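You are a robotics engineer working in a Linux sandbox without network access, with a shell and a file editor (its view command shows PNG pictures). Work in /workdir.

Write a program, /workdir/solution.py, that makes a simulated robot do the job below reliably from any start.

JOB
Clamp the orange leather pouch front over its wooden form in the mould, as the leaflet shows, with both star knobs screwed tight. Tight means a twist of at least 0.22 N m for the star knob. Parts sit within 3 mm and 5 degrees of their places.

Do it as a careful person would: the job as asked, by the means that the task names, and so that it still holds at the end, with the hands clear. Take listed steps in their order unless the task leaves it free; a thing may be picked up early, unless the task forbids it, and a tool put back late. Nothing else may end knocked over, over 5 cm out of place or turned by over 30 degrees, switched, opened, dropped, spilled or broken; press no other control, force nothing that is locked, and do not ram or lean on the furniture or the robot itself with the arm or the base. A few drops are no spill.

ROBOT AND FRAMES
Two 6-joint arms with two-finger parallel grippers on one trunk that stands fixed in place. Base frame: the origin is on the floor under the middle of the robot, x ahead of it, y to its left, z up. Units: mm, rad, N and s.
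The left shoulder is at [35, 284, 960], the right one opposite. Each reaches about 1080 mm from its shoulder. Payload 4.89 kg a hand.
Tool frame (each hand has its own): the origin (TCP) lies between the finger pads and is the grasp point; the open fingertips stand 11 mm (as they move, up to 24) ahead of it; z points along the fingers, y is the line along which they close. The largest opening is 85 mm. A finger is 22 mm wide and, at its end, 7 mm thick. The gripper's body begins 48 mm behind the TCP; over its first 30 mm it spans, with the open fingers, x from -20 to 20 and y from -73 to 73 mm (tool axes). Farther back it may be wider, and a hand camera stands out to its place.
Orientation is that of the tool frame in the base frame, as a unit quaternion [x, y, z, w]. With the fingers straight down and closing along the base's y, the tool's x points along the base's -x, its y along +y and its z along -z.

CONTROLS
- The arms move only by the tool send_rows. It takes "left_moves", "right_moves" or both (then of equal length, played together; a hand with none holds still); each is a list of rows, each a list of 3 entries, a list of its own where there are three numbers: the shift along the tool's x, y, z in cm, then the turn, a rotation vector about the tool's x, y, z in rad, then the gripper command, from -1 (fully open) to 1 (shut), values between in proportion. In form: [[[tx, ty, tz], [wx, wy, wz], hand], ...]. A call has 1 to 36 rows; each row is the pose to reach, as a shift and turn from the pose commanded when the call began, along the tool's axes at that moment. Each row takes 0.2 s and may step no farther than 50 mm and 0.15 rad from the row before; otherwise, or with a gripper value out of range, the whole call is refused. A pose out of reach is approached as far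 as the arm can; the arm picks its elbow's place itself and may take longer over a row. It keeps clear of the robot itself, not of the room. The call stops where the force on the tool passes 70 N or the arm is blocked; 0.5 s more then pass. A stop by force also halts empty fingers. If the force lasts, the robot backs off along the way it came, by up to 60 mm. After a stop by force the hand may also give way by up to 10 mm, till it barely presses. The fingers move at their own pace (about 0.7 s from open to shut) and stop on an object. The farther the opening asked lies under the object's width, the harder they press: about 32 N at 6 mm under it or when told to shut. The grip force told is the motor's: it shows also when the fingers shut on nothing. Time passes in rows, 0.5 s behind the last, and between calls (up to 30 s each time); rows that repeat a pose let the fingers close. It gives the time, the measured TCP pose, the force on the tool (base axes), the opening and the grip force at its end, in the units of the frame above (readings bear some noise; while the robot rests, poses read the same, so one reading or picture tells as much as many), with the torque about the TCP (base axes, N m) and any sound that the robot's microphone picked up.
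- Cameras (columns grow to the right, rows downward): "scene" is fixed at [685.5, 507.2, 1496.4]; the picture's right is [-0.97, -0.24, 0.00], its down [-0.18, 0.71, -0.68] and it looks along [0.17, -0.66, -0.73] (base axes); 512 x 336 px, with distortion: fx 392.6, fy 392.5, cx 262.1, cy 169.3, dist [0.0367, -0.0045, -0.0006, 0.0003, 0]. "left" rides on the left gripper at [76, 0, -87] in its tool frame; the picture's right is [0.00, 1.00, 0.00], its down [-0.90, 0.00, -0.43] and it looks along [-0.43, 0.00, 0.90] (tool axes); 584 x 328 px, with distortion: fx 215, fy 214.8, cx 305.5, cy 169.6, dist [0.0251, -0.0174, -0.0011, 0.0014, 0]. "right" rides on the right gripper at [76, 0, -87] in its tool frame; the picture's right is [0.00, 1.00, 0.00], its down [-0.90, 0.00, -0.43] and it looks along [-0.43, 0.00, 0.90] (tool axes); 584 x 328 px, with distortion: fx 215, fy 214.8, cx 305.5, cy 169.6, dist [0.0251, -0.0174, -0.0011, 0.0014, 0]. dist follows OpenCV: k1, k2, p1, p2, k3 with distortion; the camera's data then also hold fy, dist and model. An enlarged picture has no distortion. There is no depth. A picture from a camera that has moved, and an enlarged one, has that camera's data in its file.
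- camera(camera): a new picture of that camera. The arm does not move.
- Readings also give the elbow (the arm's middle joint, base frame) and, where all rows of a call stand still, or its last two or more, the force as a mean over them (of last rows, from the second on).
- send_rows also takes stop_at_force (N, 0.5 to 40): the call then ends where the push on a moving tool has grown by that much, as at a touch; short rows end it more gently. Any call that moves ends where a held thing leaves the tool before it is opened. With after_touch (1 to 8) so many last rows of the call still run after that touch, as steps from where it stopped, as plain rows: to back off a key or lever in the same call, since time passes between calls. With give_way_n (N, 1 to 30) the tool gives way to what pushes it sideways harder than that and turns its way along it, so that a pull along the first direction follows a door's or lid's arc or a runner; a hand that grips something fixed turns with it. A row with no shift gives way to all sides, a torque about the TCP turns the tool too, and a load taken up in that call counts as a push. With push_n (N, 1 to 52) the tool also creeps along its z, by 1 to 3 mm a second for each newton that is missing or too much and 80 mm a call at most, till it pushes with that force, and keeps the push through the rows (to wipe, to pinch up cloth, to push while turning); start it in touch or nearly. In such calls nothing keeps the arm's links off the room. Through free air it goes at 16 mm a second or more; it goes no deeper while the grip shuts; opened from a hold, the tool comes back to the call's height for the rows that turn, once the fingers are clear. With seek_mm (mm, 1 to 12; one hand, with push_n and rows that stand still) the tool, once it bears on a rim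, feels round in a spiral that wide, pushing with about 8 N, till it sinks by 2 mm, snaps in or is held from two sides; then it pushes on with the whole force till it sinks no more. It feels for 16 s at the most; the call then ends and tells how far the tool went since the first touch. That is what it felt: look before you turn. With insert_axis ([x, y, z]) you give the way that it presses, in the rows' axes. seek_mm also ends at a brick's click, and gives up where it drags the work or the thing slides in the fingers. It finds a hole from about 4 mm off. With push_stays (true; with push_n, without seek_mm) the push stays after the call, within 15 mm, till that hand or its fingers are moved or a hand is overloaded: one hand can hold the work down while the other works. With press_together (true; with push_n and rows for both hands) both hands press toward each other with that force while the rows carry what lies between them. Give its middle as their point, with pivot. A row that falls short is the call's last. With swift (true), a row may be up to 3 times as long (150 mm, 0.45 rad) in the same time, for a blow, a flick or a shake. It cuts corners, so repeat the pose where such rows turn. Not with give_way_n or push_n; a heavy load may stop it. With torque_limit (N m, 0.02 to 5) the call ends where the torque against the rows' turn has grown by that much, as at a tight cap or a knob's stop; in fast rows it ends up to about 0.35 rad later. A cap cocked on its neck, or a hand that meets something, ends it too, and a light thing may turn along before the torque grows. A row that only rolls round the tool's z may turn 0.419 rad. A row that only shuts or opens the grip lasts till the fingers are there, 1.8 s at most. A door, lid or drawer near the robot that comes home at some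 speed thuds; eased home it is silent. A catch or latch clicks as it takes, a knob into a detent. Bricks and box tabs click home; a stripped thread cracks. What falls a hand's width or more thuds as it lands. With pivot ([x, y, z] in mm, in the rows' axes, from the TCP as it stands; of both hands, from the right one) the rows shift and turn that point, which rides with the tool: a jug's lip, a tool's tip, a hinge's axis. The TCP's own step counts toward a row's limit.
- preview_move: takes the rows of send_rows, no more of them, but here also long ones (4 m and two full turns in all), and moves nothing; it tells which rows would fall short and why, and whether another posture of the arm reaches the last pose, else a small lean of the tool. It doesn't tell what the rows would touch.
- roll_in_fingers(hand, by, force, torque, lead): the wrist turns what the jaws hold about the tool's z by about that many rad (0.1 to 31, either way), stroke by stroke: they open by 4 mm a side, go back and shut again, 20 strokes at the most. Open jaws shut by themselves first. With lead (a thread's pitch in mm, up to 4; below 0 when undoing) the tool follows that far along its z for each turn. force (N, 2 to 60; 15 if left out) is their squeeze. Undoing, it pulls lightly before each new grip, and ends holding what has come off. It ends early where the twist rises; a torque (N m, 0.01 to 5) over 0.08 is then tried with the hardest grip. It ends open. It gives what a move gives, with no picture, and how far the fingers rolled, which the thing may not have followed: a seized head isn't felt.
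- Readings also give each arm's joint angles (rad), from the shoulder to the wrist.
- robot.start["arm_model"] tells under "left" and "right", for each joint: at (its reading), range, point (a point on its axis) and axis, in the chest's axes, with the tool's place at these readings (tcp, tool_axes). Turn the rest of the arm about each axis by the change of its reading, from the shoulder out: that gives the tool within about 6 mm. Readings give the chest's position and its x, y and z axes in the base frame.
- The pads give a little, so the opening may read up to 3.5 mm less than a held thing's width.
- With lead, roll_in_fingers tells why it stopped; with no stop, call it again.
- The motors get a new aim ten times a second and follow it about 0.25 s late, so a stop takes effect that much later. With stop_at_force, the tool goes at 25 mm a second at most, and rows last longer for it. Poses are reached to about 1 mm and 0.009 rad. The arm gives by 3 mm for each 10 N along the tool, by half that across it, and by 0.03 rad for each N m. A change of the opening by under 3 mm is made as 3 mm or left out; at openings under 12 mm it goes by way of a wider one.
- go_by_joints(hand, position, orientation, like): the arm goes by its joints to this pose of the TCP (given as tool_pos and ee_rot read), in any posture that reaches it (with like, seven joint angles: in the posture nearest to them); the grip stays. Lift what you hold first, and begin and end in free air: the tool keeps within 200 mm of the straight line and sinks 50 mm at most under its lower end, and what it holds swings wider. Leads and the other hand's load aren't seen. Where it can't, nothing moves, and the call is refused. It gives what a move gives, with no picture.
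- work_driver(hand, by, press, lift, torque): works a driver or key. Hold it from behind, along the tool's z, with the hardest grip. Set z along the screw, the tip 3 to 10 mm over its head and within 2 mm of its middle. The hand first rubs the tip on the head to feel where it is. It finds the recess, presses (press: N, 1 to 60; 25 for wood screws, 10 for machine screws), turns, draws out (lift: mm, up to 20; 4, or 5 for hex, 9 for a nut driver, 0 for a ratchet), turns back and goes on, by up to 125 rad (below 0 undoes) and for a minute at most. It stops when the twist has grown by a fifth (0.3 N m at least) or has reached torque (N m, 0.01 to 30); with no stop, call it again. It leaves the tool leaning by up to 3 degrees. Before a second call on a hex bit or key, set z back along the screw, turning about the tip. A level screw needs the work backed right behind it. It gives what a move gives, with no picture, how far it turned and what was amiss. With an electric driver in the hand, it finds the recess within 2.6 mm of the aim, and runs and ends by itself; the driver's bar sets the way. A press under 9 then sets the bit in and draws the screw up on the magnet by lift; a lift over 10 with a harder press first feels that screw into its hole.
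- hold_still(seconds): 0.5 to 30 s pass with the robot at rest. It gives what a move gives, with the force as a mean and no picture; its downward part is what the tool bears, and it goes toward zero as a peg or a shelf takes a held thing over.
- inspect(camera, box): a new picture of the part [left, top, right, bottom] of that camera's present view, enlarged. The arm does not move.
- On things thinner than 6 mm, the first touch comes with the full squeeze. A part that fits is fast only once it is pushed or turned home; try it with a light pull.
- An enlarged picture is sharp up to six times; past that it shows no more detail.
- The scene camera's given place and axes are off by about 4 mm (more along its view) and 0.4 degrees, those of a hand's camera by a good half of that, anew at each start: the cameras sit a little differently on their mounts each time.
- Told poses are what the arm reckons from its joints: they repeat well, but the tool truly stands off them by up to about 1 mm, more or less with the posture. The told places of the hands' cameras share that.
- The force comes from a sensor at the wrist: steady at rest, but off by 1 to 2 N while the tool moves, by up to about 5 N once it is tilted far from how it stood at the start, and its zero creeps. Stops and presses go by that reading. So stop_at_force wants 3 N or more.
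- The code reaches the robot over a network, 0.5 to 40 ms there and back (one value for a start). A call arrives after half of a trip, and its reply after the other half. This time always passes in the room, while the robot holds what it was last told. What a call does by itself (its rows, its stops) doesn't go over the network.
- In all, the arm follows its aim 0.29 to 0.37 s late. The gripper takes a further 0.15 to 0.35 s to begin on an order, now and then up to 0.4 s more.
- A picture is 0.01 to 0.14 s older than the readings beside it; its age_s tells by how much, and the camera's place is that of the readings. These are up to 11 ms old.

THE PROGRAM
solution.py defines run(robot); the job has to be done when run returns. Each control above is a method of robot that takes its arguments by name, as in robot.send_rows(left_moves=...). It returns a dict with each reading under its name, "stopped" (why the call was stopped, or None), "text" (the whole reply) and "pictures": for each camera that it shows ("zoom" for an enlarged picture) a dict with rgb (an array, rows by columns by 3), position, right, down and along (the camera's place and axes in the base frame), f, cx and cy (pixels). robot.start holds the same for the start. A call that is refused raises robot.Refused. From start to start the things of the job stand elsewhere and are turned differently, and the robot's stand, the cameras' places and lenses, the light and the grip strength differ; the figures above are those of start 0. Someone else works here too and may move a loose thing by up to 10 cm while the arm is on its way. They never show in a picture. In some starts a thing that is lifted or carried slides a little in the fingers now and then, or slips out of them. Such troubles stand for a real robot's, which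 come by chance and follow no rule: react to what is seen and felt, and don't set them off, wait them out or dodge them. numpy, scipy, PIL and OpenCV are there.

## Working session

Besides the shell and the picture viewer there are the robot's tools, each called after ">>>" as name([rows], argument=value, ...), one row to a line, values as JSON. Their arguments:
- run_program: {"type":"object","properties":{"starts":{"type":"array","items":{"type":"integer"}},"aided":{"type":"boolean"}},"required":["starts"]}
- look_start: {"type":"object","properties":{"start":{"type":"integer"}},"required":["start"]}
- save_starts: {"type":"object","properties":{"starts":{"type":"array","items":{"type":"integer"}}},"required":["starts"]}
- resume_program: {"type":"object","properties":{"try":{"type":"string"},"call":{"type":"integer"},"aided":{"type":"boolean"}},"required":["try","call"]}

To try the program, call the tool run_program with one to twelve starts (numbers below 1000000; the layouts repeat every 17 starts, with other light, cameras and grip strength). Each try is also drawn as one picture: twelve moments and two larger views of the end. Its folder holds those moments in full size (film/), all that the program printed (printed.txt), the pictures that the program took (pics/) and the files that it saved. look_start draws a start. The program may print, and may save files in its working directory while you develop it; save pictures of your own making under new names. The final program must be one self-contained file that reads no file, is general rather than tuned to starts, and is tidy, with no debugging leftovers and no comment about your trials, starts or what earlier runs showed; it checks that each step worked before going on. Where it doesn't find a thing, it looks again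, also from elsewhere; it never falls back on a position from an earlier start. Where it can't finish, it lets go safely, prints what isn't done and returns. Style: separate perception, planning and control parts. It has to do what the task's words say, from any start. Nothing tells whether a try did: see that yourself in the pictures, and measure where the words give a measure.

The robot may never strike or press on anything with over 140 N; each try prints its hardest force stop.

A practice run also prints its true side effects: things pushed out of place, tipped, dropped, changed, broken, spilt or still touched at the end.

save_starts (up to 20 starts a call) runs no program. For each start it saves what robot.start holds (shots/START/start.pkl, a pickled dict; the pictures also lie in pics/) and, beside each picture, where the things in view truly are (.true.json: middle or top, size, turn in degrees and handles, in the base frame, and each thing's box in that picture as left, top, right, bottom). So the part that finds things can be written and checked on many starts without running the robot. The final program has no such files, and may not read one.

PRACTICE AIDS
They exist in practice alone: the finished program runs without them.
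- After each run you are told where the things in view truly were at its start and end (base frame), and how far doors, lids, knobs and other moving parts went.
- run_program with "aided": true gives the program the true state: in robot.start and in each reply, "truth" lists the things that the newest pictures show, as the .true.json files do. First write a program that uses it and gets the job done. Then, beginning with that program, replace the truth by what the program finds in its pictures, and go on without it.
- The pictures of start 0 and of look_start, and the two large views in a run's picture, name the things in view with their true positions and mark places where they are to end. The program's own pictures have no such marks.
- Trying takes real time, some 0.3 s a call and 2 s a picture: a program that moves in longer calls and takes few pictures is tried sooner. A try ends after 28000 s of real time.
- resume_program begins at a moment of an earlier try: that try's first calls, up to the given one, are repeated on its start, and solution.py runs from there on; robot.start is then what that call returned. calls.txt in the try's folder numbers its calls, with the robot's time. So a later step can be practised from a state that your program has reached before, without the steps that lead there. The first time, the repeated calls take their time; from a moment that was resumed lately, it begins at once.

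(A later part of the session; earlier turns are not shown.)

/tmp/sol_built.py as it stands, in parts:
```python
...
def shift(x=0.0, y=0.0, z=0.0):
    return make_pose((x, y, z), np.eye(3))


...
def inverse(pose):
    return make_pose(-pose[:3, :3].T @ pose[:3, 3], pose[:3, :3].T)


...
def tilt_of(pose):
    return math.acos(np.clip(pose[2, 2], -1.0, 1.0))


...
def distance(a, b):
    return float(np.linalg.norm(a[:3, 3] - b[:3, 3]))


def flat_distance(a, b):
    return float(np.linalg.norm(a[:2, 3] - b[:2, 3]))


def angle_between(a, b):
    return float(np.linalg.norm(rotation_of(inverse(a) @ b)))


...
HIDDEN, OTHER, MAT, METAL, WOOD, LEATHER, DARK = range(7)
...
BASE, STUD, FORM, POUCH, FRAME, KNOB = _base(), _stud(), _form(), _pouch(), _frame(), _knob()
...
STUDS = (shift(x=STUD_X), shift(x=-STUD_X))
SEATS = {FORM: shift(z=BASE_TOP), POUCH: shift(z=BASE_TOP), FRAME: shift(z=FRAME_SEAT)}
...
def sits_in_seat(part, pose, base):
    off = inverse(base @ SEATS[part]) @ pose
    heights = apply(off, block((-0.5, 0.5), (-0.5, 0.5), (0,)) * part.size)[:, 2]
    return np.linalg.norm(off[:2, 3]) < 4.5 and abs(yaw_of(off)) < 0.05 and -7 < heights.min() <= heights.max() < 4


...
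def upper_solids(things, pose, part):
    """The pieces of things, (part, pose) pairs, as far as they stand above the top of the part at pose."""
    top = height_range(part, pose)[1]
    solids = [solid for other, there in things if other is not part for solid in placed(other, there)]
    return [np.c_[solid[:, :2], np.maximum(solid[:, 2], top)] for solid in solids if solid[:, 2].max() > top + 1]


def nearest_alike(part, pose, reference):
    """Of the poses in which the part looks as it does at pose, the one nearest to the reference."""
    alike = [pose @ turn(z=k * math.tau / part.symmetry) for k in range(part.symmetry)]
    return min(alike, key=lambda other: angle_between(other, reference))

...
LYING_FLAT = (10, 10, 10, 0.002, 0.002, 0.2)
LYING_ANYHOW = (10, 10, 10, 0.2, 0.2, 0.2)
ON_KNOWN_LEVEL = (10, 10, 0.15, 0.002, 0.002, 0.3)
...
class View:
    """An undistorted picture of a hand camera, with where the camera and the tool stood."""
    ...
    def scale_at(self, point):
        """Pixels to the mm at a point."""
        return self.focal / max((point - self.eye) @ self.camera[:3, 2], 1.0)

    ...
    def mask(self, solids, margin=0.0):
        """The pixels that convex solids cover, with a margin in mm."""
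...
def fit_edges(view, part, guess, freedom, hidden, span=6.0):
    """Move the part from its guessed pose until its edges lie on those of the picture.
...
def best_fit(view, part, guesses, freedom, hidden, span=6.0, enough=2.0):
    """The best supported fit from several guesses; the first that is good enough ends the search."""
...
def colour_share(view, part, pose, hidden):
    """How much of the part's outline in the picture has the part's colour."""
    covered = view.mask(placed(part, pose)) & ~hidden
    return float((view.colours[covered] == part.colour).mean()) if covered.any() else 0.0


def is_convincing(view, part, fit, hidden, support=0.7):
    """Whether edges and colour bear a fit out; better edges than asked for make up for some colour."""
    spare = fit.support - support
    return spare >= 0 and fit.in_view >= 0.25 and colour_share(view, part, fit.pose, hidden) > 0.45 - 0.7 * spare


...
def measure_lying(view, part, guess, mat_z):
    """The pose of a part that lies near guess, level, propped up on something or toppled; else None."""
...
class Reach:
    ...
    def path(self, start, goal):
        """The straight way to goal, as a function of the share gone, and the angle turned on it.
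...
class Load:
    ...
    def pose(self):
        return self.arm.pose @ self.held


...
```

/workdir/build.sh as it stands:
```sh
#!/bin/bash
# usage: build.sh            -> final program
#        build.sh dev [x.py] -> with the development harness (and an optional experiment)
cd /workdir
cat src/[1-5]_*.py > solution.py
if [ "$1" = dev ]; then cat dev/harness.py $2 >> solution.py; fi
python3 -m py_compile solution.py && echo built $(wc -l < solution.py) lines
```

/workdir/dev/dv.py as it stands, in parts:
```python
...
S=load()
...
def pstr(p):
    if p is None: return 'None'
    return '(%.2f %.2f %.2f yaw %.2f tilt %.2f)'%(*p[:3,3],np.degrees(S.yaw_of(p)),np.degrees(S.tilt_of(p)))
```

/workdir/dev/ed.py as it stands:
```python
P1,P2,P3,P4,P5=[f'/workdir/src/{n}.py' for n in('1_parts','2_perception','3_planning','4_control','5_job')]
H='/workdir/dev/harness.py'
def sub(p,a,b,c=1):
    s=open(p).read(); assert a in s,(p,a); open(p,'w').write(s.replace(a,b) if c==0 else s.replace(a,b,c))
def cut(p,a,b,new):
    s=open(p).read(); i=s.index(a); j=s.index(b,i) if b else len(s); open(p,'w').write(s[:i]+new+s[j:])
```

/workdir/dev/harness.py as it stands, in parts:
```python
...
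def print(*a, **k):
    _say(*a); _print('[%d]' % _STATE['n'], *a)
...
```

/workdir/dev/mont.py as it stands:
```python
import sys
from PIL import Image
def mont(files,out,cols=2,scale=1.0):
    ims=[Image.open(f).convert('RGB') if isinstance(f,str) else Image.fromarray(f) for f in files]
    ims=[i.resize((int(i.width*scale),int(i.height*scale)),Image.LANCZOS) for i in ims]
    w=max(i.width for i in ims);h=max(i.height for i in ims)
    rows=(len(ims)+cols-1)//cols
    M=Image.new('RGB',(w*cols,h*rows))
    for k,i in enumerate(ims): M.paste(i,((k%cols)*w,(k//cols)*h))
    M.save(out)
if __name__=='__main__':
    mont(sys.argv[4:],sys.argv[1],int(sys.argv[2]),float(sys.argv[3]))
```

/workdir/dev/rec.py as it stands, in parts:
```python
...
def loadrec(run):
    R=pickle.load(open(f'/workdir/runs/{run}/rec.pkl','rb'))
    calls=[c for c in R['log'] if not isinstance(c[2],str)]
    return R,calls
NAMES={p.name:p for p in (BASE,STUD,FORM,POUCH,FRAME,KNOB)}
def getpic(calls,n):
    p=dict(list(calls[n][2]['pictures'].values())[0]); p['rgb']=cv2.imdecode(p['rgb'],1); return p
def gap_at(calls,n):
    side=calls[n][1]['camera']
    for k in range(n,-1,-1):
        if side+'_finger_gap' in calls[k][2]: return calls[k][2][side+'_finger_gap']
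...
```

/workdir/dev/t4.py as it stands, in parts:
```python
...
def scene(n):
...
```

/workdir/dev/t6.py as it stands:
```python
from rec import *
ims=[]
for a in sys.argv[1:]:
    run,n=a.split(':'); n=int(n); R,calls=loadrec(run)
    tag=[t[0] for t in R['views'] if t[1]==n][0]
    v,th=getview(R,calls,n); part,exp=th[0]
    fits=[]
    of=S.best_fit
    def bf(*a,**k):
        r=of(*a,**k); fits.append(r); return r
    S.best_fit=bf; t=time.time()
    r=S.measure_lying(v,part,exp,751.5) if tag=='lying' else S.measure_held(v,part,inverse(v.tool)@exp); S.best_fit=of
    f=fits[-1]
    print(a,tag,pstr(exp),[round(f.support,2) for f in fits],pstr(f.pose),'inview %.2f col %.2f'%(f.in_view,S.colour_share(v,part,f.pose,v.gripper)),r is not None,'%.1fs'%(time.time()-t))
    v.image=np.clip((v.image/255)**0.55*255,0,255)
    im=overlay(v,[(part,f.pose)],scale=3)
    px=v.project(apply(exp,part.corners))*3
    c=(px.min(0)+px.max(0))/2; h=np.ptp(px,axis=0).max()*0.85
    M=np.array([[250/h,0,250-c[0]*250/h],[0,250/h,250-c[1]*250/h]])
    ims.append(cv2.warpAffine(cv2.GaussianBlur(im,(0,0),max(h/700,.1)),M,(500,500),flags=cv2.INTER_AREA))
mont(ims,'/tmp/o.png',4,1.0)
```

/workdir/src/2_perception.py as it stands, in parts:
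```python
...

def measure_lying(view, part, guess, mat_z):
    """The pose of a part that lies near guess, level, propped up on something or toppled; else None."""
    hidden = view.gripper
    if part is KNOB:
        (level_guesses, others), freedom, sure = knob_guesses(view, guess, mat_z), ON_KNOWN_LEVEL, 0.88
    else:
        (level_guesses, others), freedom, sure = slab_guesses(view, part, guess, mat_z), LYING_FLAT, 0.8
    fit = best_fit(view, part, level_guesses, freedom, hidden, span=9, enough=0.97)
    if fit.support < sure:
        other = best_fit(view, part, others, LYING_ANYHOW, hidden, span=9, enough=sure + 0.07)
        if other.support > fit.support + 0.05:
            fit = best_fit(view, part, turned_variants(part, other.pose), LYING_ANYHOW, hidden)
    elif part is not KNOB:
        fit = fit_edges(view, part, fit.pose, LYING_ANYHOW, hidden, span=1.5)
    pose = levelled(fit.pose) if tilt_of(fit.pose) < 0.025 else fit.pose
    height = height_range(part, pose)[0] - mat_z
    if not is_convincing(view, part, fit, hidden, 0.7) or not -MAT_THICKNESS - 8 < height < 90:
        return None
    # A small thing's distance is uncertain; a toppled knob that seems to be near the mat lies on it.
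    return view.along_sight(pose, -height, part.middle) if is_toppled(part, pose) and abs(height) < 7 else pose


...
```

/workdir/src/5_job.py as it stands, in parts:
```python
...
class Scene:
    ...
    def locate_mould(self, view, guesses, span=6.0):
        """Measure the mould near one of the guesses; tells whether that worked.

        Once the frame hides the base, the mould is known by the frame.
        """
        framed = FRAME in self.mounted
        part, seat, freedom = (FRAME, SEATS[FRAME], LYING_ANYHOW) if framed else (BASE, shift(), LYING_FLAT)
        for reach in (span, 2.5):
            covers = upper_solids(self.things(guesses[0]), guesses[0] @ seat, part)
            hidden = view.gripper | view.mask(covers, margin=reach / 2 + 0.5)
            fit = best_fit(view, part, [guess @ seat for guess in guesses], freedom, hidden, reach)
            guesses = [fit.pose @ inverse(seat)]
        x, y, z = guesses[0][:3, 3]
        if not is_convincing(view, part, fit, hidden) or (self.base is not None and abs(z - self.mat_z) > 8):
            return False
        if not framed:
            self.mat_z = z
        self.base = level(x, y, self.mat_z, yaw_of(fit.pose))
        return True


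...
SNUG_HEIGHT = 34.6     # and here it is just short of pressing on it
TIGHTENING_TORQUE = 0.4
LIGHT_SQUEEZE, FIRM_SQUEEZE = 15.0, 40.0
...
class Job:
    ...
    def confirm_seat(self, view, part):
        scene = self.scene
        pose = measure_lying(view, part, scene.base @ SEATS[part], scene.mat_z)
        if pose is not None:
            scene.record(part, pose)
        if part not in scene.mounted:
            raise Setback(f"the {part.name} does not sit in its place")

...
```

View /tmp/o1.png

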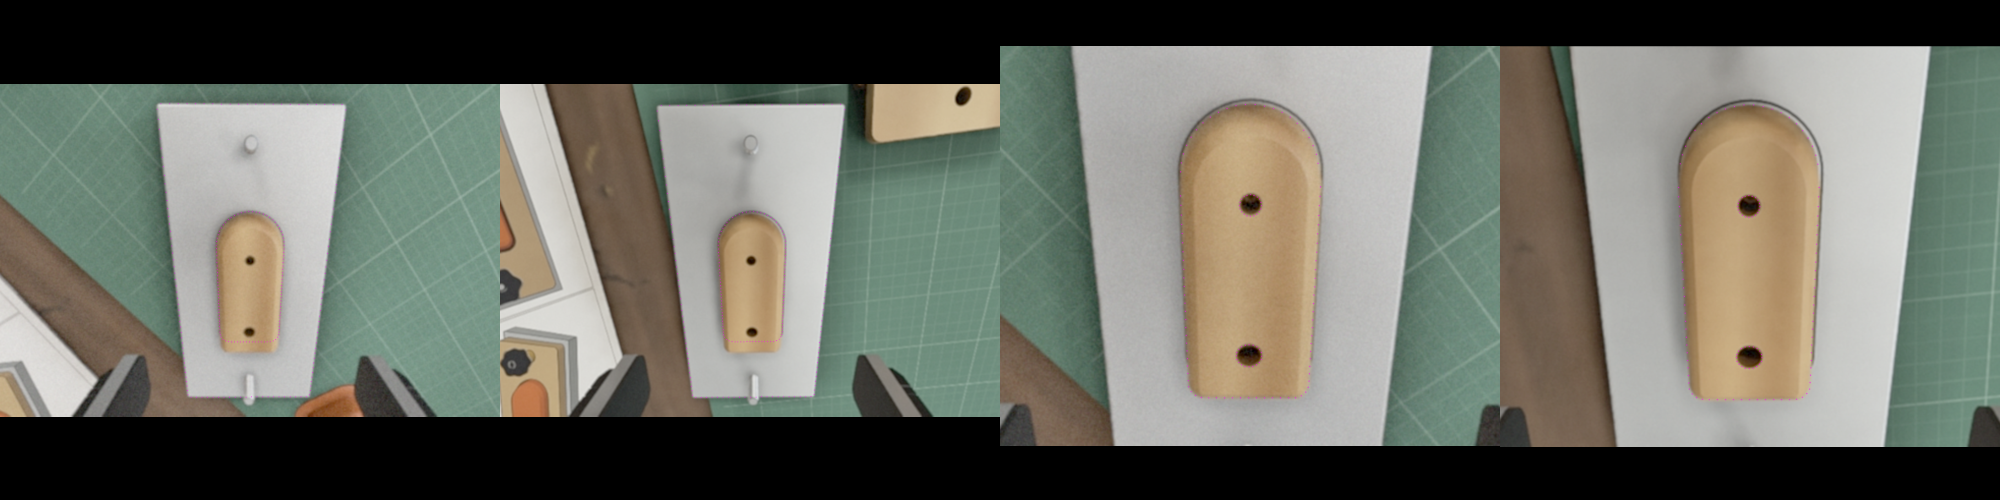

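View /tmp/o2.png

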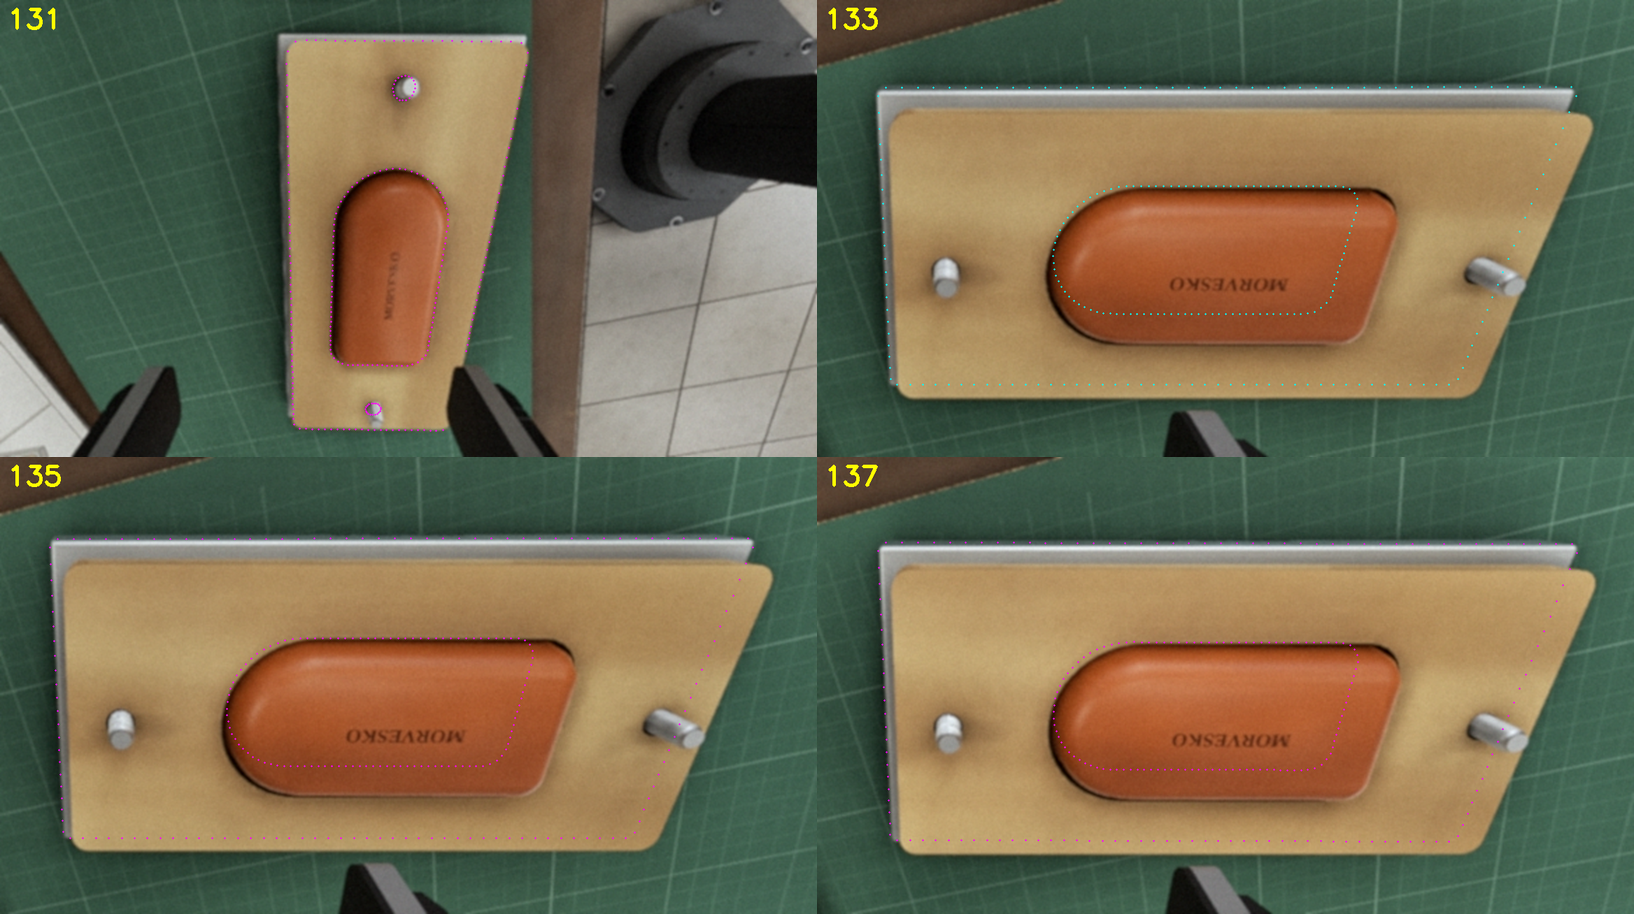

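View /tmp/o.png

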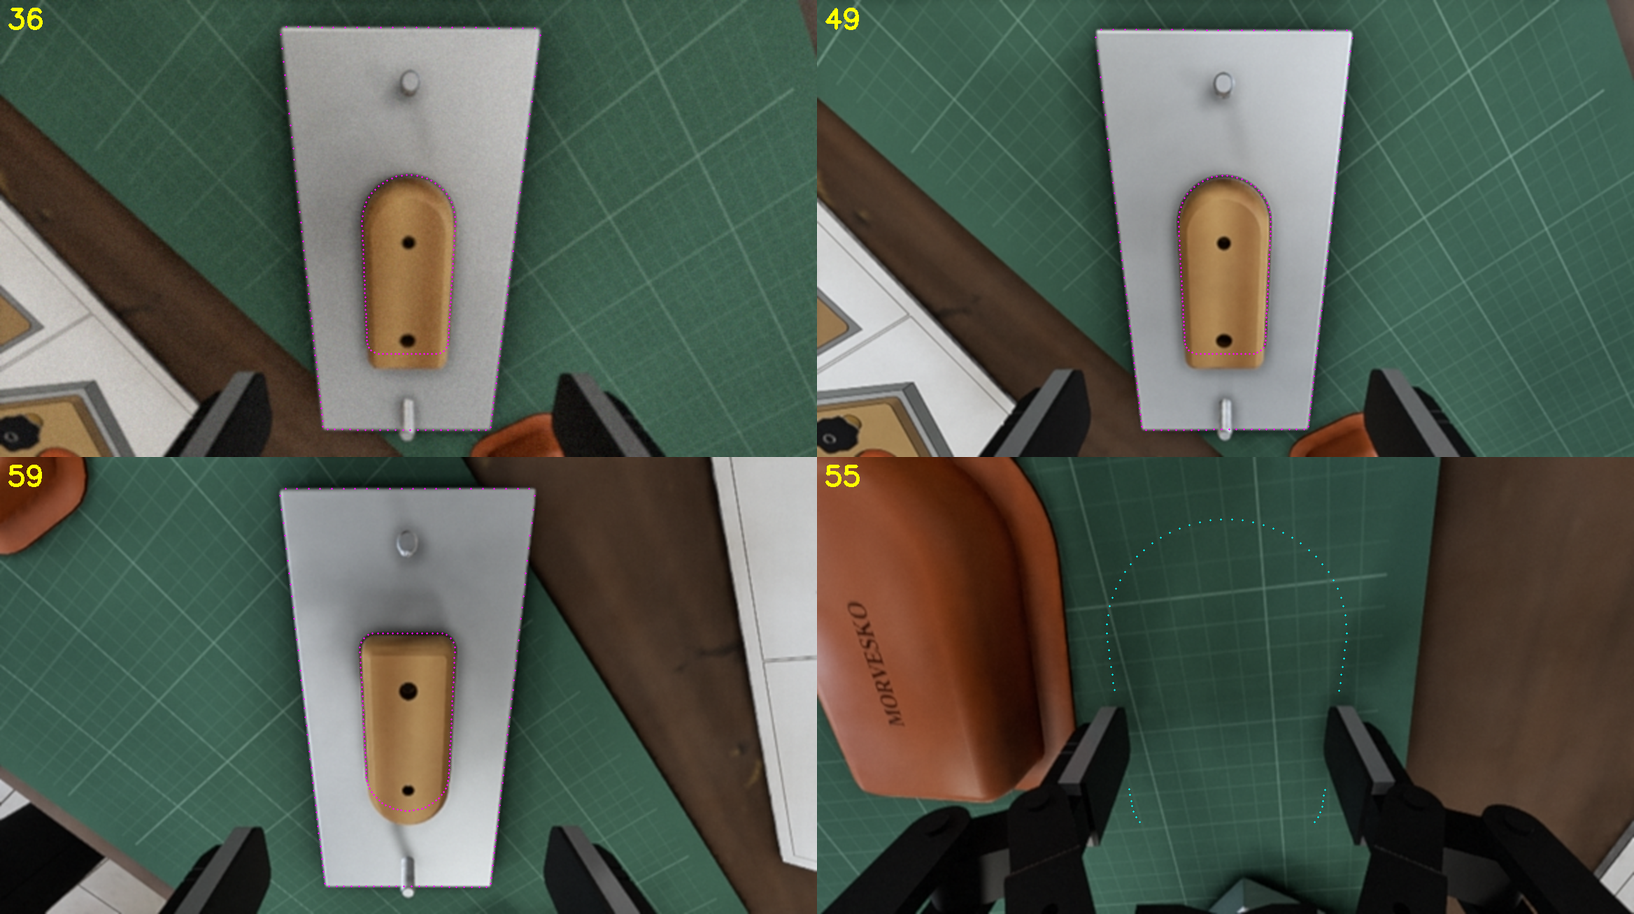

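```bash
cd /workdir/dev; cat dv.py | head -30; cat > t10.py <<'E'
from rec import *
for a in sys.argv[1:]:
    run,n=a.split(':'); n=int(n); R,calls=loadrec(run)
    for tag,k,cam,tool,things in R['views']:
        if k!=n: continue
        v=View(getpic(calls,n),cam,tool,gap_at(calls,n)); part=NAMES[things[0][0]]; exp=things[0][1]
        if tag=='mould':
            if len(a)>0 and '36:133' in a:
                part=FRAME; exp=exp@SEATS[FRAME]
                things_=[(STUD,things[0][1]@s) for s in STUDS]+[(p,things[0][1]@SEATS[p]) for p in SEATS]
                for reach in (6,2.5):
                    hid=v.gripper|v.mask(S.upper_solids(things_,exp,FRAME),margin=reach/2+.5)
                    f=fit_edges(v,part,exp,LYING_ANYHOW,hid,reach); exp=f.pose
                    print(a,'frame',reach,round(f.support,2),round(f.in_view,2),pstr(f.pose),S.colour_share(v,part,f.pose,hid))
            continue
        print(a,part.name,'scale %.2f'%v.scale_at(exp[:3,3]))
        for name,fr,span in(('flat9',LYING_FLAT,9),('flat4',LYING_FLAT,4),('flat2.5',LYING_FLAT,2.5),('lvl4',ON_KNOWN_LEVEL,4),('lvl2.5',ON_KNOWN_LEVEL,2.5),('any2.5',LYING_ANYHOW,2.5)):
            f=fit_edges(v,part,exp,fr,v.gripper,span)
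            print('   ',name,round(f.support,2),pstr(inverse(exp)@f.pose),'col %.2f'%S.colour_share(v,part,f.pose,v.gripper))
E
python3 t10.py 021_start48:36 021_start52:36 021_start48:34 021_start36:133
```

```text
import sys,glob,types,pickle,json,time
import numpy as np, cv2
sys.path.insert(0,'/workdir/dev')
from mont import mont
def load():
    m=types.ModuleType('sol'); sys.modules['sol']=m
    src=''.join(open(f).read() for f in sorted(glob.glob('/workdir/src/[1-5]_*.py')))
    open('/tmp/sol_built.py','w').write(src)
    exec(compile(src,'/tmp/sol_built.py','exec'),m.__dict__)
    return m
S=load()
globals().update({k:v for k,v in S.__dict__.items() if not k.startswith('__')})
PARTS={'mould base':S.BASE,'pouch form':S.FORM,'moulded pouch front':S.POUCH,'clamp frame':S.FRAME,'star knob':S.KNOB}
PAL=np.array([[0,0,0],[255,0,255],[0,160,0],[200,200,200],[230,200,90],[255,80,0],[40,40,160]],np.uint8)
def overlay(view,things,scale=2):
    im=cv2.resize(view.image.astype(np.uint8),None,fx=scale,fy=scale,interpolation=cv2.INTER_CUBIC)
    for t in things:
        part,pose=t[:2]; col=t[2] if len(t)>2 else (255,0,255)
        if pose is None: continue
        _,px,_,_,_=S.edges_in_view(view,part,pose,view.gripper)
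        for p in px: cv2.circle(im,tuple(((p+.5)*scale-.5).round().astype(int).tolist()),1,col,-1)
    return im
def undist(pic):
    if 'dist' not in pic: return pic
    K=np.array([[pic['f'],0,pic['cx']-.5],[0,pic['fy'],pic['cy']-.5],[0,0,1]]); K2=K.copy(); K2[1,1]=pic['f']
    q=dict(pic); q['rgb']=cv2.undistort(pic['rgb'],K,pic['dist'],None,K2); return q
def truth_pose(t):
    return S.level(t['centre'][0],t['centre'][1],t['foot_top_z'][0],np.radians(t['yaw']))
def pstr(p):
    if p is None: return 'None'
021_start48:36 form scale 1.32
    flat9 0.67 (-0.96 0.48 -0.96 yaw -0.26 tilt 0.01) col 0.96
    flat4 0.67 (-0.70 0.54 -0.54 yaw -0.27 tilt 0.01) col 0.95
    flat2.5 0.67 (-0.63 0.56 -0.42 yaw -0.24 tilt 0.01) col 0.95
    lvl4 0.65 (-0.33 0.68 0.01 yaw -0.09 tilt 0.01) col 0.95
    lvl2.5 0.65 (-0.33 0.68 0.01 yaw -0.09 tilt 0.01) col 0.95
    any2.5 0.68 (-0.85 0.12 -1.11 yaw -0.06 tilt 1.82) col 0.95
021_start52:36 form scale 1.32
    flat9 0.55 (-6.62 -2.29 -8.91 yaw -0.00 tilt 0.00) col 0.95
    flat4 0.9 (-1.33 0.60 -1.16 yaw -0.08 tilt 0.01) col 0.95
    flat2.5 0.91 (-1.33 0.60 -1.16 yaw -0.08 tilt 0.01) col 0.95
    lvl4 0.91 (-0.76 0.61 -0.03 yaw -0.20 tilt 0.00) col 0.94
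    lvl2.5 0.91 (-0.76 0.61 -0.03 yaw -0.20 tilt 0.00) col 0.94
    any2.5 0.98 (-1.44 0.50 -1.56 yaw -0.04 tilt 1.11) col 0.94
021_start48:34 form scale 2.33
    flat9 0.84 (-0.49 0.12 -0.79 yaw 0.03 tilt 0.02) col 0.97
    flat4 0.84 (-0.49 0.12 -0.78 yaw 0.02 tilt 0.02) col 0.97
    flat2.5 0.84 (-0.49 0.12 -0.77 yaw 0.02 tilt 0.02) col 0.97
    lvl4 0.88 (-0.07 0.18 -0.01 yaw -0.10 tilt 0.03) col 0.96
    lvl2.5 0.88 (-0.07 0.18 -0.01 yaw -0.09 tilt 0.03) col 0.96
    any2.5 0.85 (-0.68 0.10 -1.12 yaw -0.06 tilt 0.92) col 0.97
021_start36:133 frame 6 0.89 0.49 (764.40 -134.31 773.41 yaw -104.29 tilt 1.82) 0.957936191731282
021_start36:133 frame 2.5 0.71 0.69 (764.38 -134.30 773.48 yaw -104.30 tilt 1.76) 0.9580212965129885
```

```bash
cd /workdir/dev; cat > t11.py <<'E'
# framed-mould measurements: compare variants offline
from rec import *
from multiprocessing import Pool
def one(run):
    R,calls=loadrec(run); out=[]; framed=False; studs=set(); base=None
    for tag,k,cam,tool,things in R['views']:
        if tag=='mould' and things[1][1] is not None and not framed: base=things[1][1]
        if tag=='lying' and things[0][0]=='clamp frame' and things[1][1] is not None and base is not None and sits_in_seat(FRAME,things[1][1],base): framed=True; continue
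        if tag=='knob' and things[1][1] is not None: studs.add(int((inverse(base)@things[1][1])[0,3]<0))
        if tag=='mould' and framed:
            v=View(getpic(calls,k),cam,tool,gap_at(calls,k)); g=things[0][1]
            res=[]
            for plan in (((6,LYING_ANYHOW),(2.5,LYING_ANYHOW)),((6,LYING_FLAT),(2.5,LYING_ANYHOW)),((6,LYING_FLAT),(1.5,LYING_ANYHOW)),((6,LYING_FLAT),(2.5,LYING_FLAT))):
                b=g
                for reach,fr in plan:
                    th=[(STUD,b@s) for s in STUDS]+[(p,b@SEATS[p]) for p in SEATS]+[(KNOB,b@STUDS[s]@shift(z=34)) for s in studs]
                    hid=v.gripper|v.mask(S.upper_solids(th,b@SEATS[FRAME],FRAME),margin=reach/2+.5)
                    f=fit_edges(v,FRAME,b@SEATS[FRAME],fr,hid,reach); b=f.pose@inverse(SEATS[FRAME])
                res.append((f.support,np.degrees(tilt_of(f.pose)),flat_distance(b,g)))
            out.append((run,k,len(studs),res))
    return out
runs=[os.path.basename(d) for p in sys.argv[1:] for d in sorted(glob.glob(f'/workdir/runs/{p}_*'))]
with Pool(8) as p: allr=sum(p.map(one,runs),[])
A=np.array([r[3] for r in allr])
print(len(A)); print('mean',A.mean(0).round(2).tolist()); print('min support',A[:,:,0].min(0).round(2),'n<0.8',(A[:,:,0]<.8).sum(0))
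for r in allr:
    if min(x[0] for x in r[3])<0.85: print(r[:3],np.round(r[3],2).tolist())
E
sed -i 's/^from rec import \*/import os\nfrom rec import */' t11.py; nproc; time python3 t11.py 020 021
```

```text
2
109
mean [[0.95, 0.62, 1.2], [0.97, 0.53, 1.24], [0.96, 0.45, 1.26], [0.96, 0.07, 1.31]]
min support [0.7  0.7  0.7  0.69] n<0.8 [13  3  3  4]
('020_start36', 81, 0) [[0.82, 1.04, 1.09], [0.99, 0.32, 1.3], [0.98, 0.32, 1.29], [0.99, 0.13, 1.35]]
('020_start36', 107, 1) [[0.75, 1.43, 0.6], [0.91, 1.43, 0.59], [0.8, 0.42, 1.46], [0.89, 0.07, 1.74]]
('020_start36', 136, 2) [[0.79, 1.26, 0.65], [0.9, 0.92, 0.67], [0.9, 0.87, 0.54], [0.93, 0.12, 0.28]]
('020_start38', 131, 1) [[0.78, 1.56, 0.89], [0.92, 1.52, 0.92], [0.8, 1.61, 0.86], [0.89, 0.07, 2.13]]
('020_start41', 124, 1) [[0.79, 1.32, 0.28], [0.95, 1.33, 0.27], [0.94, 0.55, 0.88], [0.93, 0.05, 1.35]]
('020_start44', 80, 0) [[0.79, 1.32, 0.95], [1.0, 0.05, 1.5], [1.0, 0.03, 1.49], [1.0, 0.01, 1.48]]
('020_start44', 163, 2) [[0.8, 0.11, 1.95], [0.8, 0.11, 1.95], [0.77, 0.19, 2.01], [0.8, 0.05, 1.98]]
('021_start36', 133, 0) [[0.7, 1.78, 0.8], [0.87, 1.83, 0.81], [0.84, 1.89, 0.82], [0.72, 0.07, 1.23]]
('021_start36', 135, 0) [[0.7, 1.8, 3.17], [0.98, 0.37, 3.04], [0.98, 0.37, 3.04], [0.98, 0.15, 2.94]]
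('021_start36', 137, 0) [[0.7, 1.74, 0.18], [0.7, 1.24, 0.53], [0.86, 0.81, 0.23], [0.76, 0.05, 0.46]]
('021_start36', 163, 1) [[0.76, 1.6, 0.89], [0.92, 1.58, 0.9], [0.85, 0.81, 1.6], [0.87, 0.09, 2.29]]
('021_start36', 202, 2) [[0.82, 0.98, 1.81], [0.91, 0.98, 1.81], [0.8, 0.98, 1.81], [0.86, 0.06, 3.19]]
('021_start47', 155, 2) [[0.84, 0.66, 1.37], [1.0, 0.08, 0.59], [1.0, 0.08, 0.58], [1.0, 0.03, 0.62]]
('021_start48', 168, 2) [[0.74, 1.74, 1.52], [0.89, 1.1, 3.71], [0.85, 0.67, 3.16], [0.88, 0.12, 2.89]]
('021_start51', 167, 2) [[0.79, 1.09, 2.46], [0.81, 1.09, 2.46], [0.92, 0.35, 4.16], [0.96, 0.19, 4.33]]
('021_start53', 154, 1) [[0.88, 1.92, 0.74], [0.72, 0.29, 1.37], [0.7, 0.35, 1.36], [0.69, 0.07, 1.34]]
('021_start55', 155, 1) [[0.74, 2.08, 0.71], [0.87, 0.74, 0.66], [0.82, 1.11, 0.43], [0.88, 0.07, 1.24]]
('021_start55', 196, 2) [[0.98, 0.34, 2.85], [0.88, 1.28, 2.74], [0.88, 1.3, 2.75], [0.82, 0.01, 1.8]]
real	0m7.543s
user	0m13.503s
sys	0m0.731s
```

```bash
cd /workdir/dev; python3 - <<'E'
from ed import *
sub(P5,'''        part, seat, freedom = (FRAME, SEATS[FRAME], LYING_ANYHOW) if framed else (BASE, shift(), LYING_FLAT)
        for reach in (span, 2.5):
''','''        part, seat = (FRAME, SEATS[FRAME]) if framed else (BASE, shift())
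        for reach, freedom in ((span, LYING_FLAT), (2.5, LYING_ANYHOW if framed else LYING_FLAT)):
''')
sub(P2,'''def measure_lying(view, part, guess, mat_z):''','''def measure_lying(view, part, guess, mat_z, support=0.7):''')
sub(P2,'''    fit = best_fit(view, part, level_guesses, freedom, hidden, span=9, enough=0.97)
''','''    fit = max((best_fit(view, part, level_guesses, freedom, hidden, span, enough=0.97) for span in (9, 4)),
              key=lambda fit: fit.support)
''')
sub(P2,'''is_convincing(view, part, fit, hidden, 0.7) or not -MAT''','''is_convincing(view, part, fit, hidden, support) or not -MAT''')
sub(P5,'''        pose = measure_lying(view, part, scene.base @ SEATS[part], scene.mat_z)
''','''        pose = measure_lying(view, part, scene.base @ SEATS[part], scene.mat_z, support=0.6)
''')
sub(P5,'TIGHTENING_TORQUE = 0.4','TIGHTENING_TORQUE = 0.35')
E
cat > t12.py <<'E'
# regression of measure_lying against the recorded results
import os
from rec import *
from multiprocessing import Pool
def one(run):
    try: R,calls=loadrec(run)
    except Exception: return []
    out=[]; matz=751.5
    for tag,k,cam,tool,things in R['views']:
        if tag=='mould' and things[1][1] is not None: matz=things[1][1][2,3]
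        if tag=='lying':
            v=View(getpic(calls,k),cam,tool,gap_at(calls,k)); part=NAMES[things[0][0]]; g=things[0][1]; old=things[1][1]
            new=S.measure_lying(v,part,g,matz)
            if (new is None)!=(old is None) or (new is not None and (distance(new,old)>2 or angle_between(nearest_alike(part,new,old),old)>0.04)):
                out.append('%s:%d %s %s -> %s'%(run,k,part.name,pstr(old),pstr(new)))
            else: out.append(None)
    return out
runs=[os.path.basename(d) for p in sys.argv[1:] for d in sorted(glob.glob(f'/workdir/runs/{p}_*'))]
with Pool(2) as p: allr=sum(p.map(one,runs),[])
print(len(allr)); print('\n'.join(filter(None,allr)))
E
time python3 t12.py 019 020 021
```

```text
905
019_start6:37 form (626.94 -8.81 768.84 yaw 102.94 tilt 1.59) -> (626.11 -7.85 770.71 yaw 103.08 tilt 0.00)
021_start52:36 form (827.34 -192.78 774.64 yaw -96.40 tilt 4.03) -> (829.35 -189.77 768.82 yaw -96.55 tilt 0.00)
real	2m4.609s
user	3m39.352s
sys	0m2.441s
```

```bash
cd /workdir; show(){ awk -v a=$2 -v b=$3 '{n=substr($0,2,3)+0} n>=a && n<=b' runs/021_start$1/log.txt | cut -c1-200; }; echo 46; show 46 0 14; show 46 73 118 | grep -E "lying star|Setback|PLAN"; show 46 170 190; echo 50; show 50 112 180 | grep -v "mould True"; echo 54; show 54 80 92;  show 54 116 124
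```

```text
46
[  2    1.7]   mount [ 73.9  -1.9 -88.8]
[  4    3.8]   mount [ 74.1  -1.  -85. ]
[  6    3.8]   mat height 761.3
[  7    3.8]   mould True (838.2 53.3 751.3 yaw 92.8 tilt 0.0)
[  8    3.8]   lying clamp frame guess (702.5 -177.5 751.3 yaw 90.0 tilt 0.0) -> (696.6 -179.1 763.7 yaw -90.2 tilt 0.0)
[  9    3.8]   lying pouch front guess (797.5 285.0 751.3 yaw 110.0 tilt 0.0) -> (806.5 284.8 751.4 yaw -77.6 tilt 0.0)
[ 10    3.8]   lying form guess (690.0 295.0 751.3 yaw 85.0 tilt 0.0) -> (690.2 291.9 752.3 yaw -90.1 tilt 0.0)
[ 11    3.8]   lying star knob guess (805.0 -140.0 751.3 yaw 0.0 tilt 0.0) -> (803.1 -139.3 751.3 yaw 29.5 tilt 0.0)
[ 12    3.8]   lying star knob guess (817.5 -240.0 751.3 yaw 0.0 tilt 0.0) -> (818.1 -236.8 751.3 yaw -24.7 tilt 0.0)
[ 12    3.8] PLAN form left into_mould=True cost 0.81 grasp [ 0. -0. 28.] lean 0.00 goal (838.2 53.3 769.3 yaw 92.8 tilt 0.0)
[ 73  124.4] Setback: the part slipped out of the fingers.
[ 84  136.6]   lying star knob guess (817.5 -235.0 750.9 yaw 0.0 tilt 0.0) -> (818.3 -236.5 750.9 yaw 33.8 tilt 0.0)
[ 85  136.6]   lying star knob guess (802.5 -142.5 750.9 yaw 0.0 tilt 0.0) -> None
[ 90  150.5]   lying star knob guess (805.0 -137.5 750.9 yaw 0.0 tilt 0.0) -> None
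[ 91  150.5]   lying star knob guess (717.5 -87.5 750.9 yaw 0.0 tilt 0.0) -> None
[ 92  150.5]   lying star knob guess (802.5 -137.5 750.9 yaw 0.0 tilt 0.0) -> None
[ 93  150.5]   lying star knob guess (742.5 -170.0 750.9 yaw 0.0 tilt 0.0) -> None
[ 98  177.9]   lying star knob guess (805.0 -137.5 750.9 yaw 0.0 tilt 0.0) -> None
[ 99  177.9]   lying star knob guess (800.0 -135.0 750.9 yaw 0.0 tilt 0.0) -> None
[100  177.9]   lying star knob guess (505.0 185.0 750.9 yaw 0.0 tilt 0.0) -> None
[101  177.9]   lying star knob guess (500.0 -190.0 750.9 yaw 0.0 tilt 0.0) -> None
[102  177.9]   lying star knob guess (507.5 -135.0 750.9 yaw 0.0 tilt 0.0) -> None
[103  177.9]   lying star knob guess (500.0 132.5 750.9 yaw 0.0 tilt 0.0) -> None
[108  214.9]   lying star knob guess (522.5 95.0 750.9 yaw 0.0 tilt 0.0) -> None
[109  214.9]   lying star knob guess (747.5 -167.5 750.9 yaw 0.0 tilt 0.0) -> None
[109  214.9] PLAN clamp frame left into_mould=True cost 1.23 grasp [-0. 39. 26.] lean 0.15 goal (838.5 53.2 771.9 yaw 92.9 tilt 0.0)
[170  325.5]   knob (834.4 142.5 792.9 yaw 62.6 tilt 0.1) in tool [ 0.5 -0.1 37. ]
[171  394.6]    ~ roll_in_fingers left [833.8, 142.2, 827.2] F [0.2, 0.0, 0.7] T [0.03, 0.03, -0.03] gap 54.8 ['fingers rolled: 18.5', 'strokes: 7']
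[172  394.6]   knob (834.4 143.7 789.7 yaw 82.3 tilt 0.1) in tool [ 0.5  0.1 37.5]
[173  459.7]    ~ roll_in_fingers left [834.1, 142.5, 825.7] F [0.4, 0.1, 0.4] T [0.0, 0.07, -0.01] gap 54.8 ['fingers rolled: 13.858', 'strokes: 6']
[174  459.7]   knob (833.9 143.2 786.6 yaw 66.7 tilt 0.1) in tool [ 0.2 -0.  39.3]
[175  461.2] Setback: the star knob is not to be seen.
[182  470.1]   mould True (836.9 54.7 752.3 yaw 92.7 tilt 0.0)
[183  470.1]   lying star knob guess (805.0 -142.5 752.3 yaw 0.0 tilt 0.0) -> (802.3 -139.1 752.3 yaw 29.5 tilt 0.0)
[183  470.1] PLAN star knob right into_mould=True cost 0.04 grasp [-0.  0. 36.] lean 0.00 goal (841.1 -33.2 785.8 yaw 32.7 tilt 0.0)
[186  476.6]   mould True (839.1 53.7 752.3 yaw 92.7 tilt 0.0)
[188  478.5]   lying star knob guess (802.3 -139.1 752.3 yaw 29.5 tilt 0.0) -> (801.8 -138.3 752.4 yaw 29.7 tilt 0.0)
50
[115  309.8]   held star knob tool-in-part [-0.6 -0.3 35.9] change [-0.2 -0.1  0.6] rot [-0.3  0.7 -0.1]
[117  314.1]    ~ send_rows right [850.9, -338.6, 862.9] F [0.8, -0.3, -0.3] T [0.04, 0.14, -0.01] gap 25.6 ['stopped in row 7 (right hand): the held thing left the tool']
[117  314.1] Setback: the part slipped out of the fingers.
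[127  325.9]   lying star knob guess (835.0 -167.5 751.8 yaw 0.0 tilt 0.0) -> (807.9 -171.5 786.1 yaw 0.4 tilt 0.0)
[128  325.9]   lying star knob guess (817.5 -287.5 751.8 yaw 0.0 tilt 0.0) -> (822.4 -290.7 776.8 yaw 164.1 tilt 179.7)
[128  325.9] PLAN star knob right into_mould=False cost 10.01 grasp [  7. -12. -15.] lean 0.70 goal (670.0 -55.0 770.6 yaw 180.0 tilt 90.0)
[131  351.9]   lying star knob guess (822.4 -290.7 776.8 yaw 164.1 tilt 179.7) -> (822.1 -290.7 776.8 yaw 104.6 tilt 179.8)
[135  358.9]   held star knob tool-in-part [  6.7 -12.8 -15.5] change [-0.5  1.3 -0.1] rot [-0.   0.1  1.6]
[138  363.3]   held star knob tool-in-part [  6.9 -13.  -15.5] change [-0.2  0.  -0. ] rot [0.  0.3 0.2]
[140  368.6]   held star knob tool-in-part [  7.5 -13.6 -15.7] change [-0.3  0.8  0.2] rot [-0.1  0.2 -0.9]
[142  376.5]    ~ send_rows right [671.1, -39.3, 784.8] F [0.7, -0.8, -0.6] T [0.03, 0.1, -0.07] gap 16.8 ['stopped in row 29 (right hand): TOUCH']
[142  376.5]   felt True: part in base frame (-41.2 118.1 17.5 yaw 178.0 tilt 90.0) F [ 0.7 -0.8 -0.6]
[144  380.0] PLAN star knob left into_mould=False cost 10.24 grasp [  9. -15.  20.] lean 0.01 goal (700.0 -10.0 770.6 yaw 180.0 tilt 90.0)
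[148  398.4]   lying star knob guess (670.7 -55.0 769.3 yaw 179.9 tilt 90.0) -> (664.6 -55.4 770.2 yaw -5.1 tilt 89.0)
[148  398.4] Setback: the star knob lies otherwise than it did.
[148  398.4] PLAN star knob right into_mould=False cost 5.61 grasp [  6. -11.  32.] lean 0.80 goal (715.0 20.0 751.8 yaw 180.0 tilt 0.0)
[151  410.4]   lying star knob guess (664.6 -55.4 770.2 yaw 178.7 tilt 89.0) -> (665.7 -56.1 770.7 yaw -179.9 tilt 90.7)
[155  422.1]   held star knob tool-in-part [  6.1 -12.1  32.6] change [-0.4  1.2 -0.3] rot [0.3 0.5 0.8]
[158  426.1]   held star knob tool-in-part [ 11.7 -23.3  35.3] change [-4.9  9.2 -4.3] rot [-2.9 -2.7  2.1]
[161  433.2]   held star knob tool-in-part [ 16.6 -30.4  36. ] change [-3.9  5.8 -2.2] rot [-2.7 -0.3 -1.7]
[164  443.0]    ~ send_rows right [698.8, 50.1, 783.9] F [1.0, -0.4, 1.0] T [-0.01, 0.06, -0.02] gap 36.8 ['stopped in row 29 (right hand): TOUCH']
[164  443.0]   felt True: part in base frame (6.2 191.3 -3.8 yaw 178.3 tilt 0.1) F [ 1.  -0.4  1. ]
[166  446.5] PLAN star knob left into_mould=True cost 0.08 grasp [ 0. -0. 36.] lean 0.00 goal (627.8 -174.6 785.3 yaw 151.9 tilt 0.0)
[172  458.8]   lying star knob guess (715.5 19.7 748.0 yaw -179.8 tilt 0.1) -> (706.3 34.3 751.8 yaw -178.6 tilt 0.0)
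[172  458.8] Setback: the star knob lies otherwise than it did.
[172  458.8] PLAN star knob right into_mould=True cost 0.09 grasp [ 0. -0. 36.] lean 0.00 goal (629.0 -177.2 785.3 yaw -177.9 tilt 0.0)
[177  468.3]   lying star knob guess (706.3 34.3 751.8 yaw -178.6 tilt 0.0) -> (706.9 34.5 751.8 yaw -178.5 tilt 0.0)
54
[ 80  118.6]   mould True (762.1 -39.6 751.5 yaw -0.2 tilt 0.0)
[ 82  121.0]   lying star knob guess (853.4 -290.4 751.6 yaw 29.9 tilt 0.0) -> (854.8 -290.3 751.6 yaw 89.3 tilt 0.0)
[ 86  127.5]   held star knob None
[ 86  127.5] Setback: the star knob is not to be seen in the fingers.
[ 87  133.1] PLAN star knob right into_mould=True cost 0.16 grasp [-0. -0. 36.] lean 0.00 goal (850.1 -40.0 785.0 yaw 29.8 tilt 0.0)
[ 90  139.4]   mould True (763.2 -39.7 751.5 yaw -0.2 tilt 0.0)
[ 92  142.1]   lying star knob guess (859.2 -346.5 751.6 yaw 20.3 tilt 0.0) -> (861.3 -345.8 751.6 yaw 21.1 tilt 0.0)
[117  305.2]   mould True (761.8 -39.7 751.5 yaw -0.1 tilt 0.0)
[119  308.1]   lying star knob guess (854.8 -290.3 751.6 yaw 29.3 tilt 0.0) -> None
[121  308.1]   lying star knob guess (797.5 -342.5 751.5 yaw 0.0 tilt 0.0) -> (797.1 -341.8 751.6 yaw 30.3 tilt 0.0)
[121  308.1] Setback: the star knob is no longer where it was.
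[121  308.1] PLAN star knob right into_mould=True cost 0.07 grasp [-0.  0. 36.] lean 0.00 goal (673.8 -39.4 785.0 yaw 59.9 tilt 0.0)
[123  312.4]   mould True (763.1 -40.0 751.5 yaw -0.0 tilt 0.0)
```

```bash
cd /workdir/dev; python3 t6.py 021_start46:85 021_start46:90 021_start46:92 021_start46:98; grep -E "lying clamp" ../runs/021_start46/log.txt | cut -c1-170
```

```text
021_start46:85 lying (802.50 -142.50 750.85 yaw 0.00 tilt 0.00) [0.4, 0.38, 0.56, 0.56] (799.00 -138.35 754.10 yaw 30.41 tilt 8.56) inview 1.00 col 0.60 False 4.2s
021_start46:90 lying (805.00 -137.50 750.85 yaw 0.00 tilt 0.00) [0.42, 0.28, 0.65, 0.63] (801.46 -139.40 755.78 yaw -30.13 tilt 8.78) inview 1.00 col 0.57 False 4.5s
021_start46:92 lying (802.50 -137.50 750.85 yaw 0.00 tilt 0.00) [0.36, 0.27, 0.65, 0.65] (799.63 -138.47 754.17 yaw 30.57 tilt 8.34) inview 1.00 col 0.77 False 4.6s
021_start46:98 lying (805.00 -137.50 750.85 yaw 0.00 tilt 0.00) [0.48, 0.27, 0.64, 0.6] (802.93 -137.83 753.18 yaw -149.92 tilt 10.21) inview 1.00 col 0.60 False 4.0s
[  8    3.8]   lying clamp frame guess (702.5 -177.5 751.3 yaw 90.0 tilt 0.0) -> (696.6 -179.1 763.7 yaw -90.2 tilt 0.0)
[ 65  112.5]   lying clamp frame guess (696.6 -179.1 763.7 yaw -90.2 tilt 0.0) -> (695.8 -176.6 762.9 yaw -90.1 tilt 0.0)
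[ 83  136.6]   lying clamp frame guess (745.0 -127.5 750.9 yaw 105.0 tilt 0.0) -> (734.5 -133.0 770.9 yaw -72.4 tilt 8.7)
[114  230.4]   lying clamp frame guess (734.5 -133.0 770.9 yaw -72.4 tilt 8.7) -> (733.7 -130.8 770.3 yaw -72.2 tilt 8.5)
[132  260.3]   lying clamp frame guess (840.0 54.8 773.3 yaw 92.9 tilt 0.0) -> (839.9 55.4 773.9 yaw 92.6 tilt 0.0)
```

View /tmp/o.png

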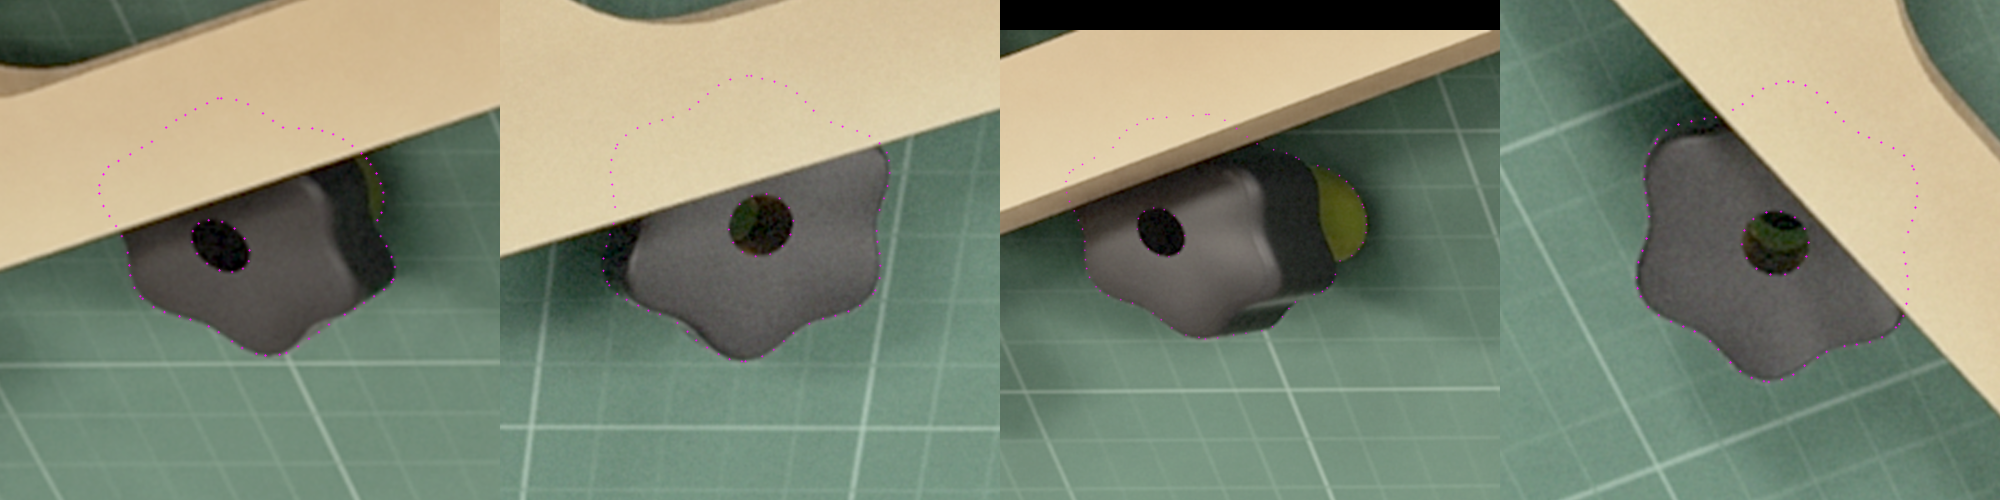

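```bash
cd /workdir; ./build.sh; awk 'length>120{print FILENAME":"FNR": "length": "$0}' src/*.py; python3 - <<'E'
import ast,re,collections
s=open('/workdir/solution.py').read(); t=ast.parse(s)
defs=[]
for n in ast.walk(t):
    if isinstance(n,(ast.FunctionDef,ast.ClassDef)): defs.append(n.name)
    if isinstance(n,ast.Name) and isinstance(n.ctx,ast.Store): defs.append(n.id)
    if isinstance(n,ast.Attribute) and isinstance(n.ctx,ast.Store): defs.append(n.attr)
    if isinstance(n,ast.alias): defs.append(n.asname or n.name)
used=collections.Counter()
for n in ast.walk(t):
    if isinstance(n,ast.Name) and isinstance(n.ctx,ast.Load): used[n.id]+=1
    if isinstance(n,ast.Attribute) and isinstance(n.ctx,ast.Load): used[n.attr]+=1
print('unused',sorted({d for d in defs if not used[d]}))
# unused locals and args
for f in ast.walk(t):
    if isinstance(f,ast.FunctionDef):
        st={n.id for n in ast.walk(f) if isinstance(n,ast.Name) and isinstance(n.ctx,ast.Store)}|{a.arg for a in f.args.args}
        ld={n.id for n in ast.walk(f) if isinstance(n,ast.Name) and isinstance(n.ctx,ast.Load)}
        u=st-ld-{'_','self'}
        if u: print(f.name,u)
E
```

```text
built 1744 lines
src/2_perception.py:290: 123:     _, patches = cv2.connectedComponents(cv2.morphologyEx((view.colours == DARK).astype(np.uint8), cv2.MORPH_OPEN, kernel))
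src/5_job.py:238: 131:         if distance(thing.pose, before) > (4 if self.scene.is_on_mould(thing) else 12) or angle_between(thing.pose, before) > 0.15:
src/5_job.py:258: 121:             planner = Planner(reaches, scene.obstacles(thing), scene.bare, scene.mat_z, scene.carry_z(thing), self.tried)
unused ['_', '__init__']
seen_from {'eye'}
```

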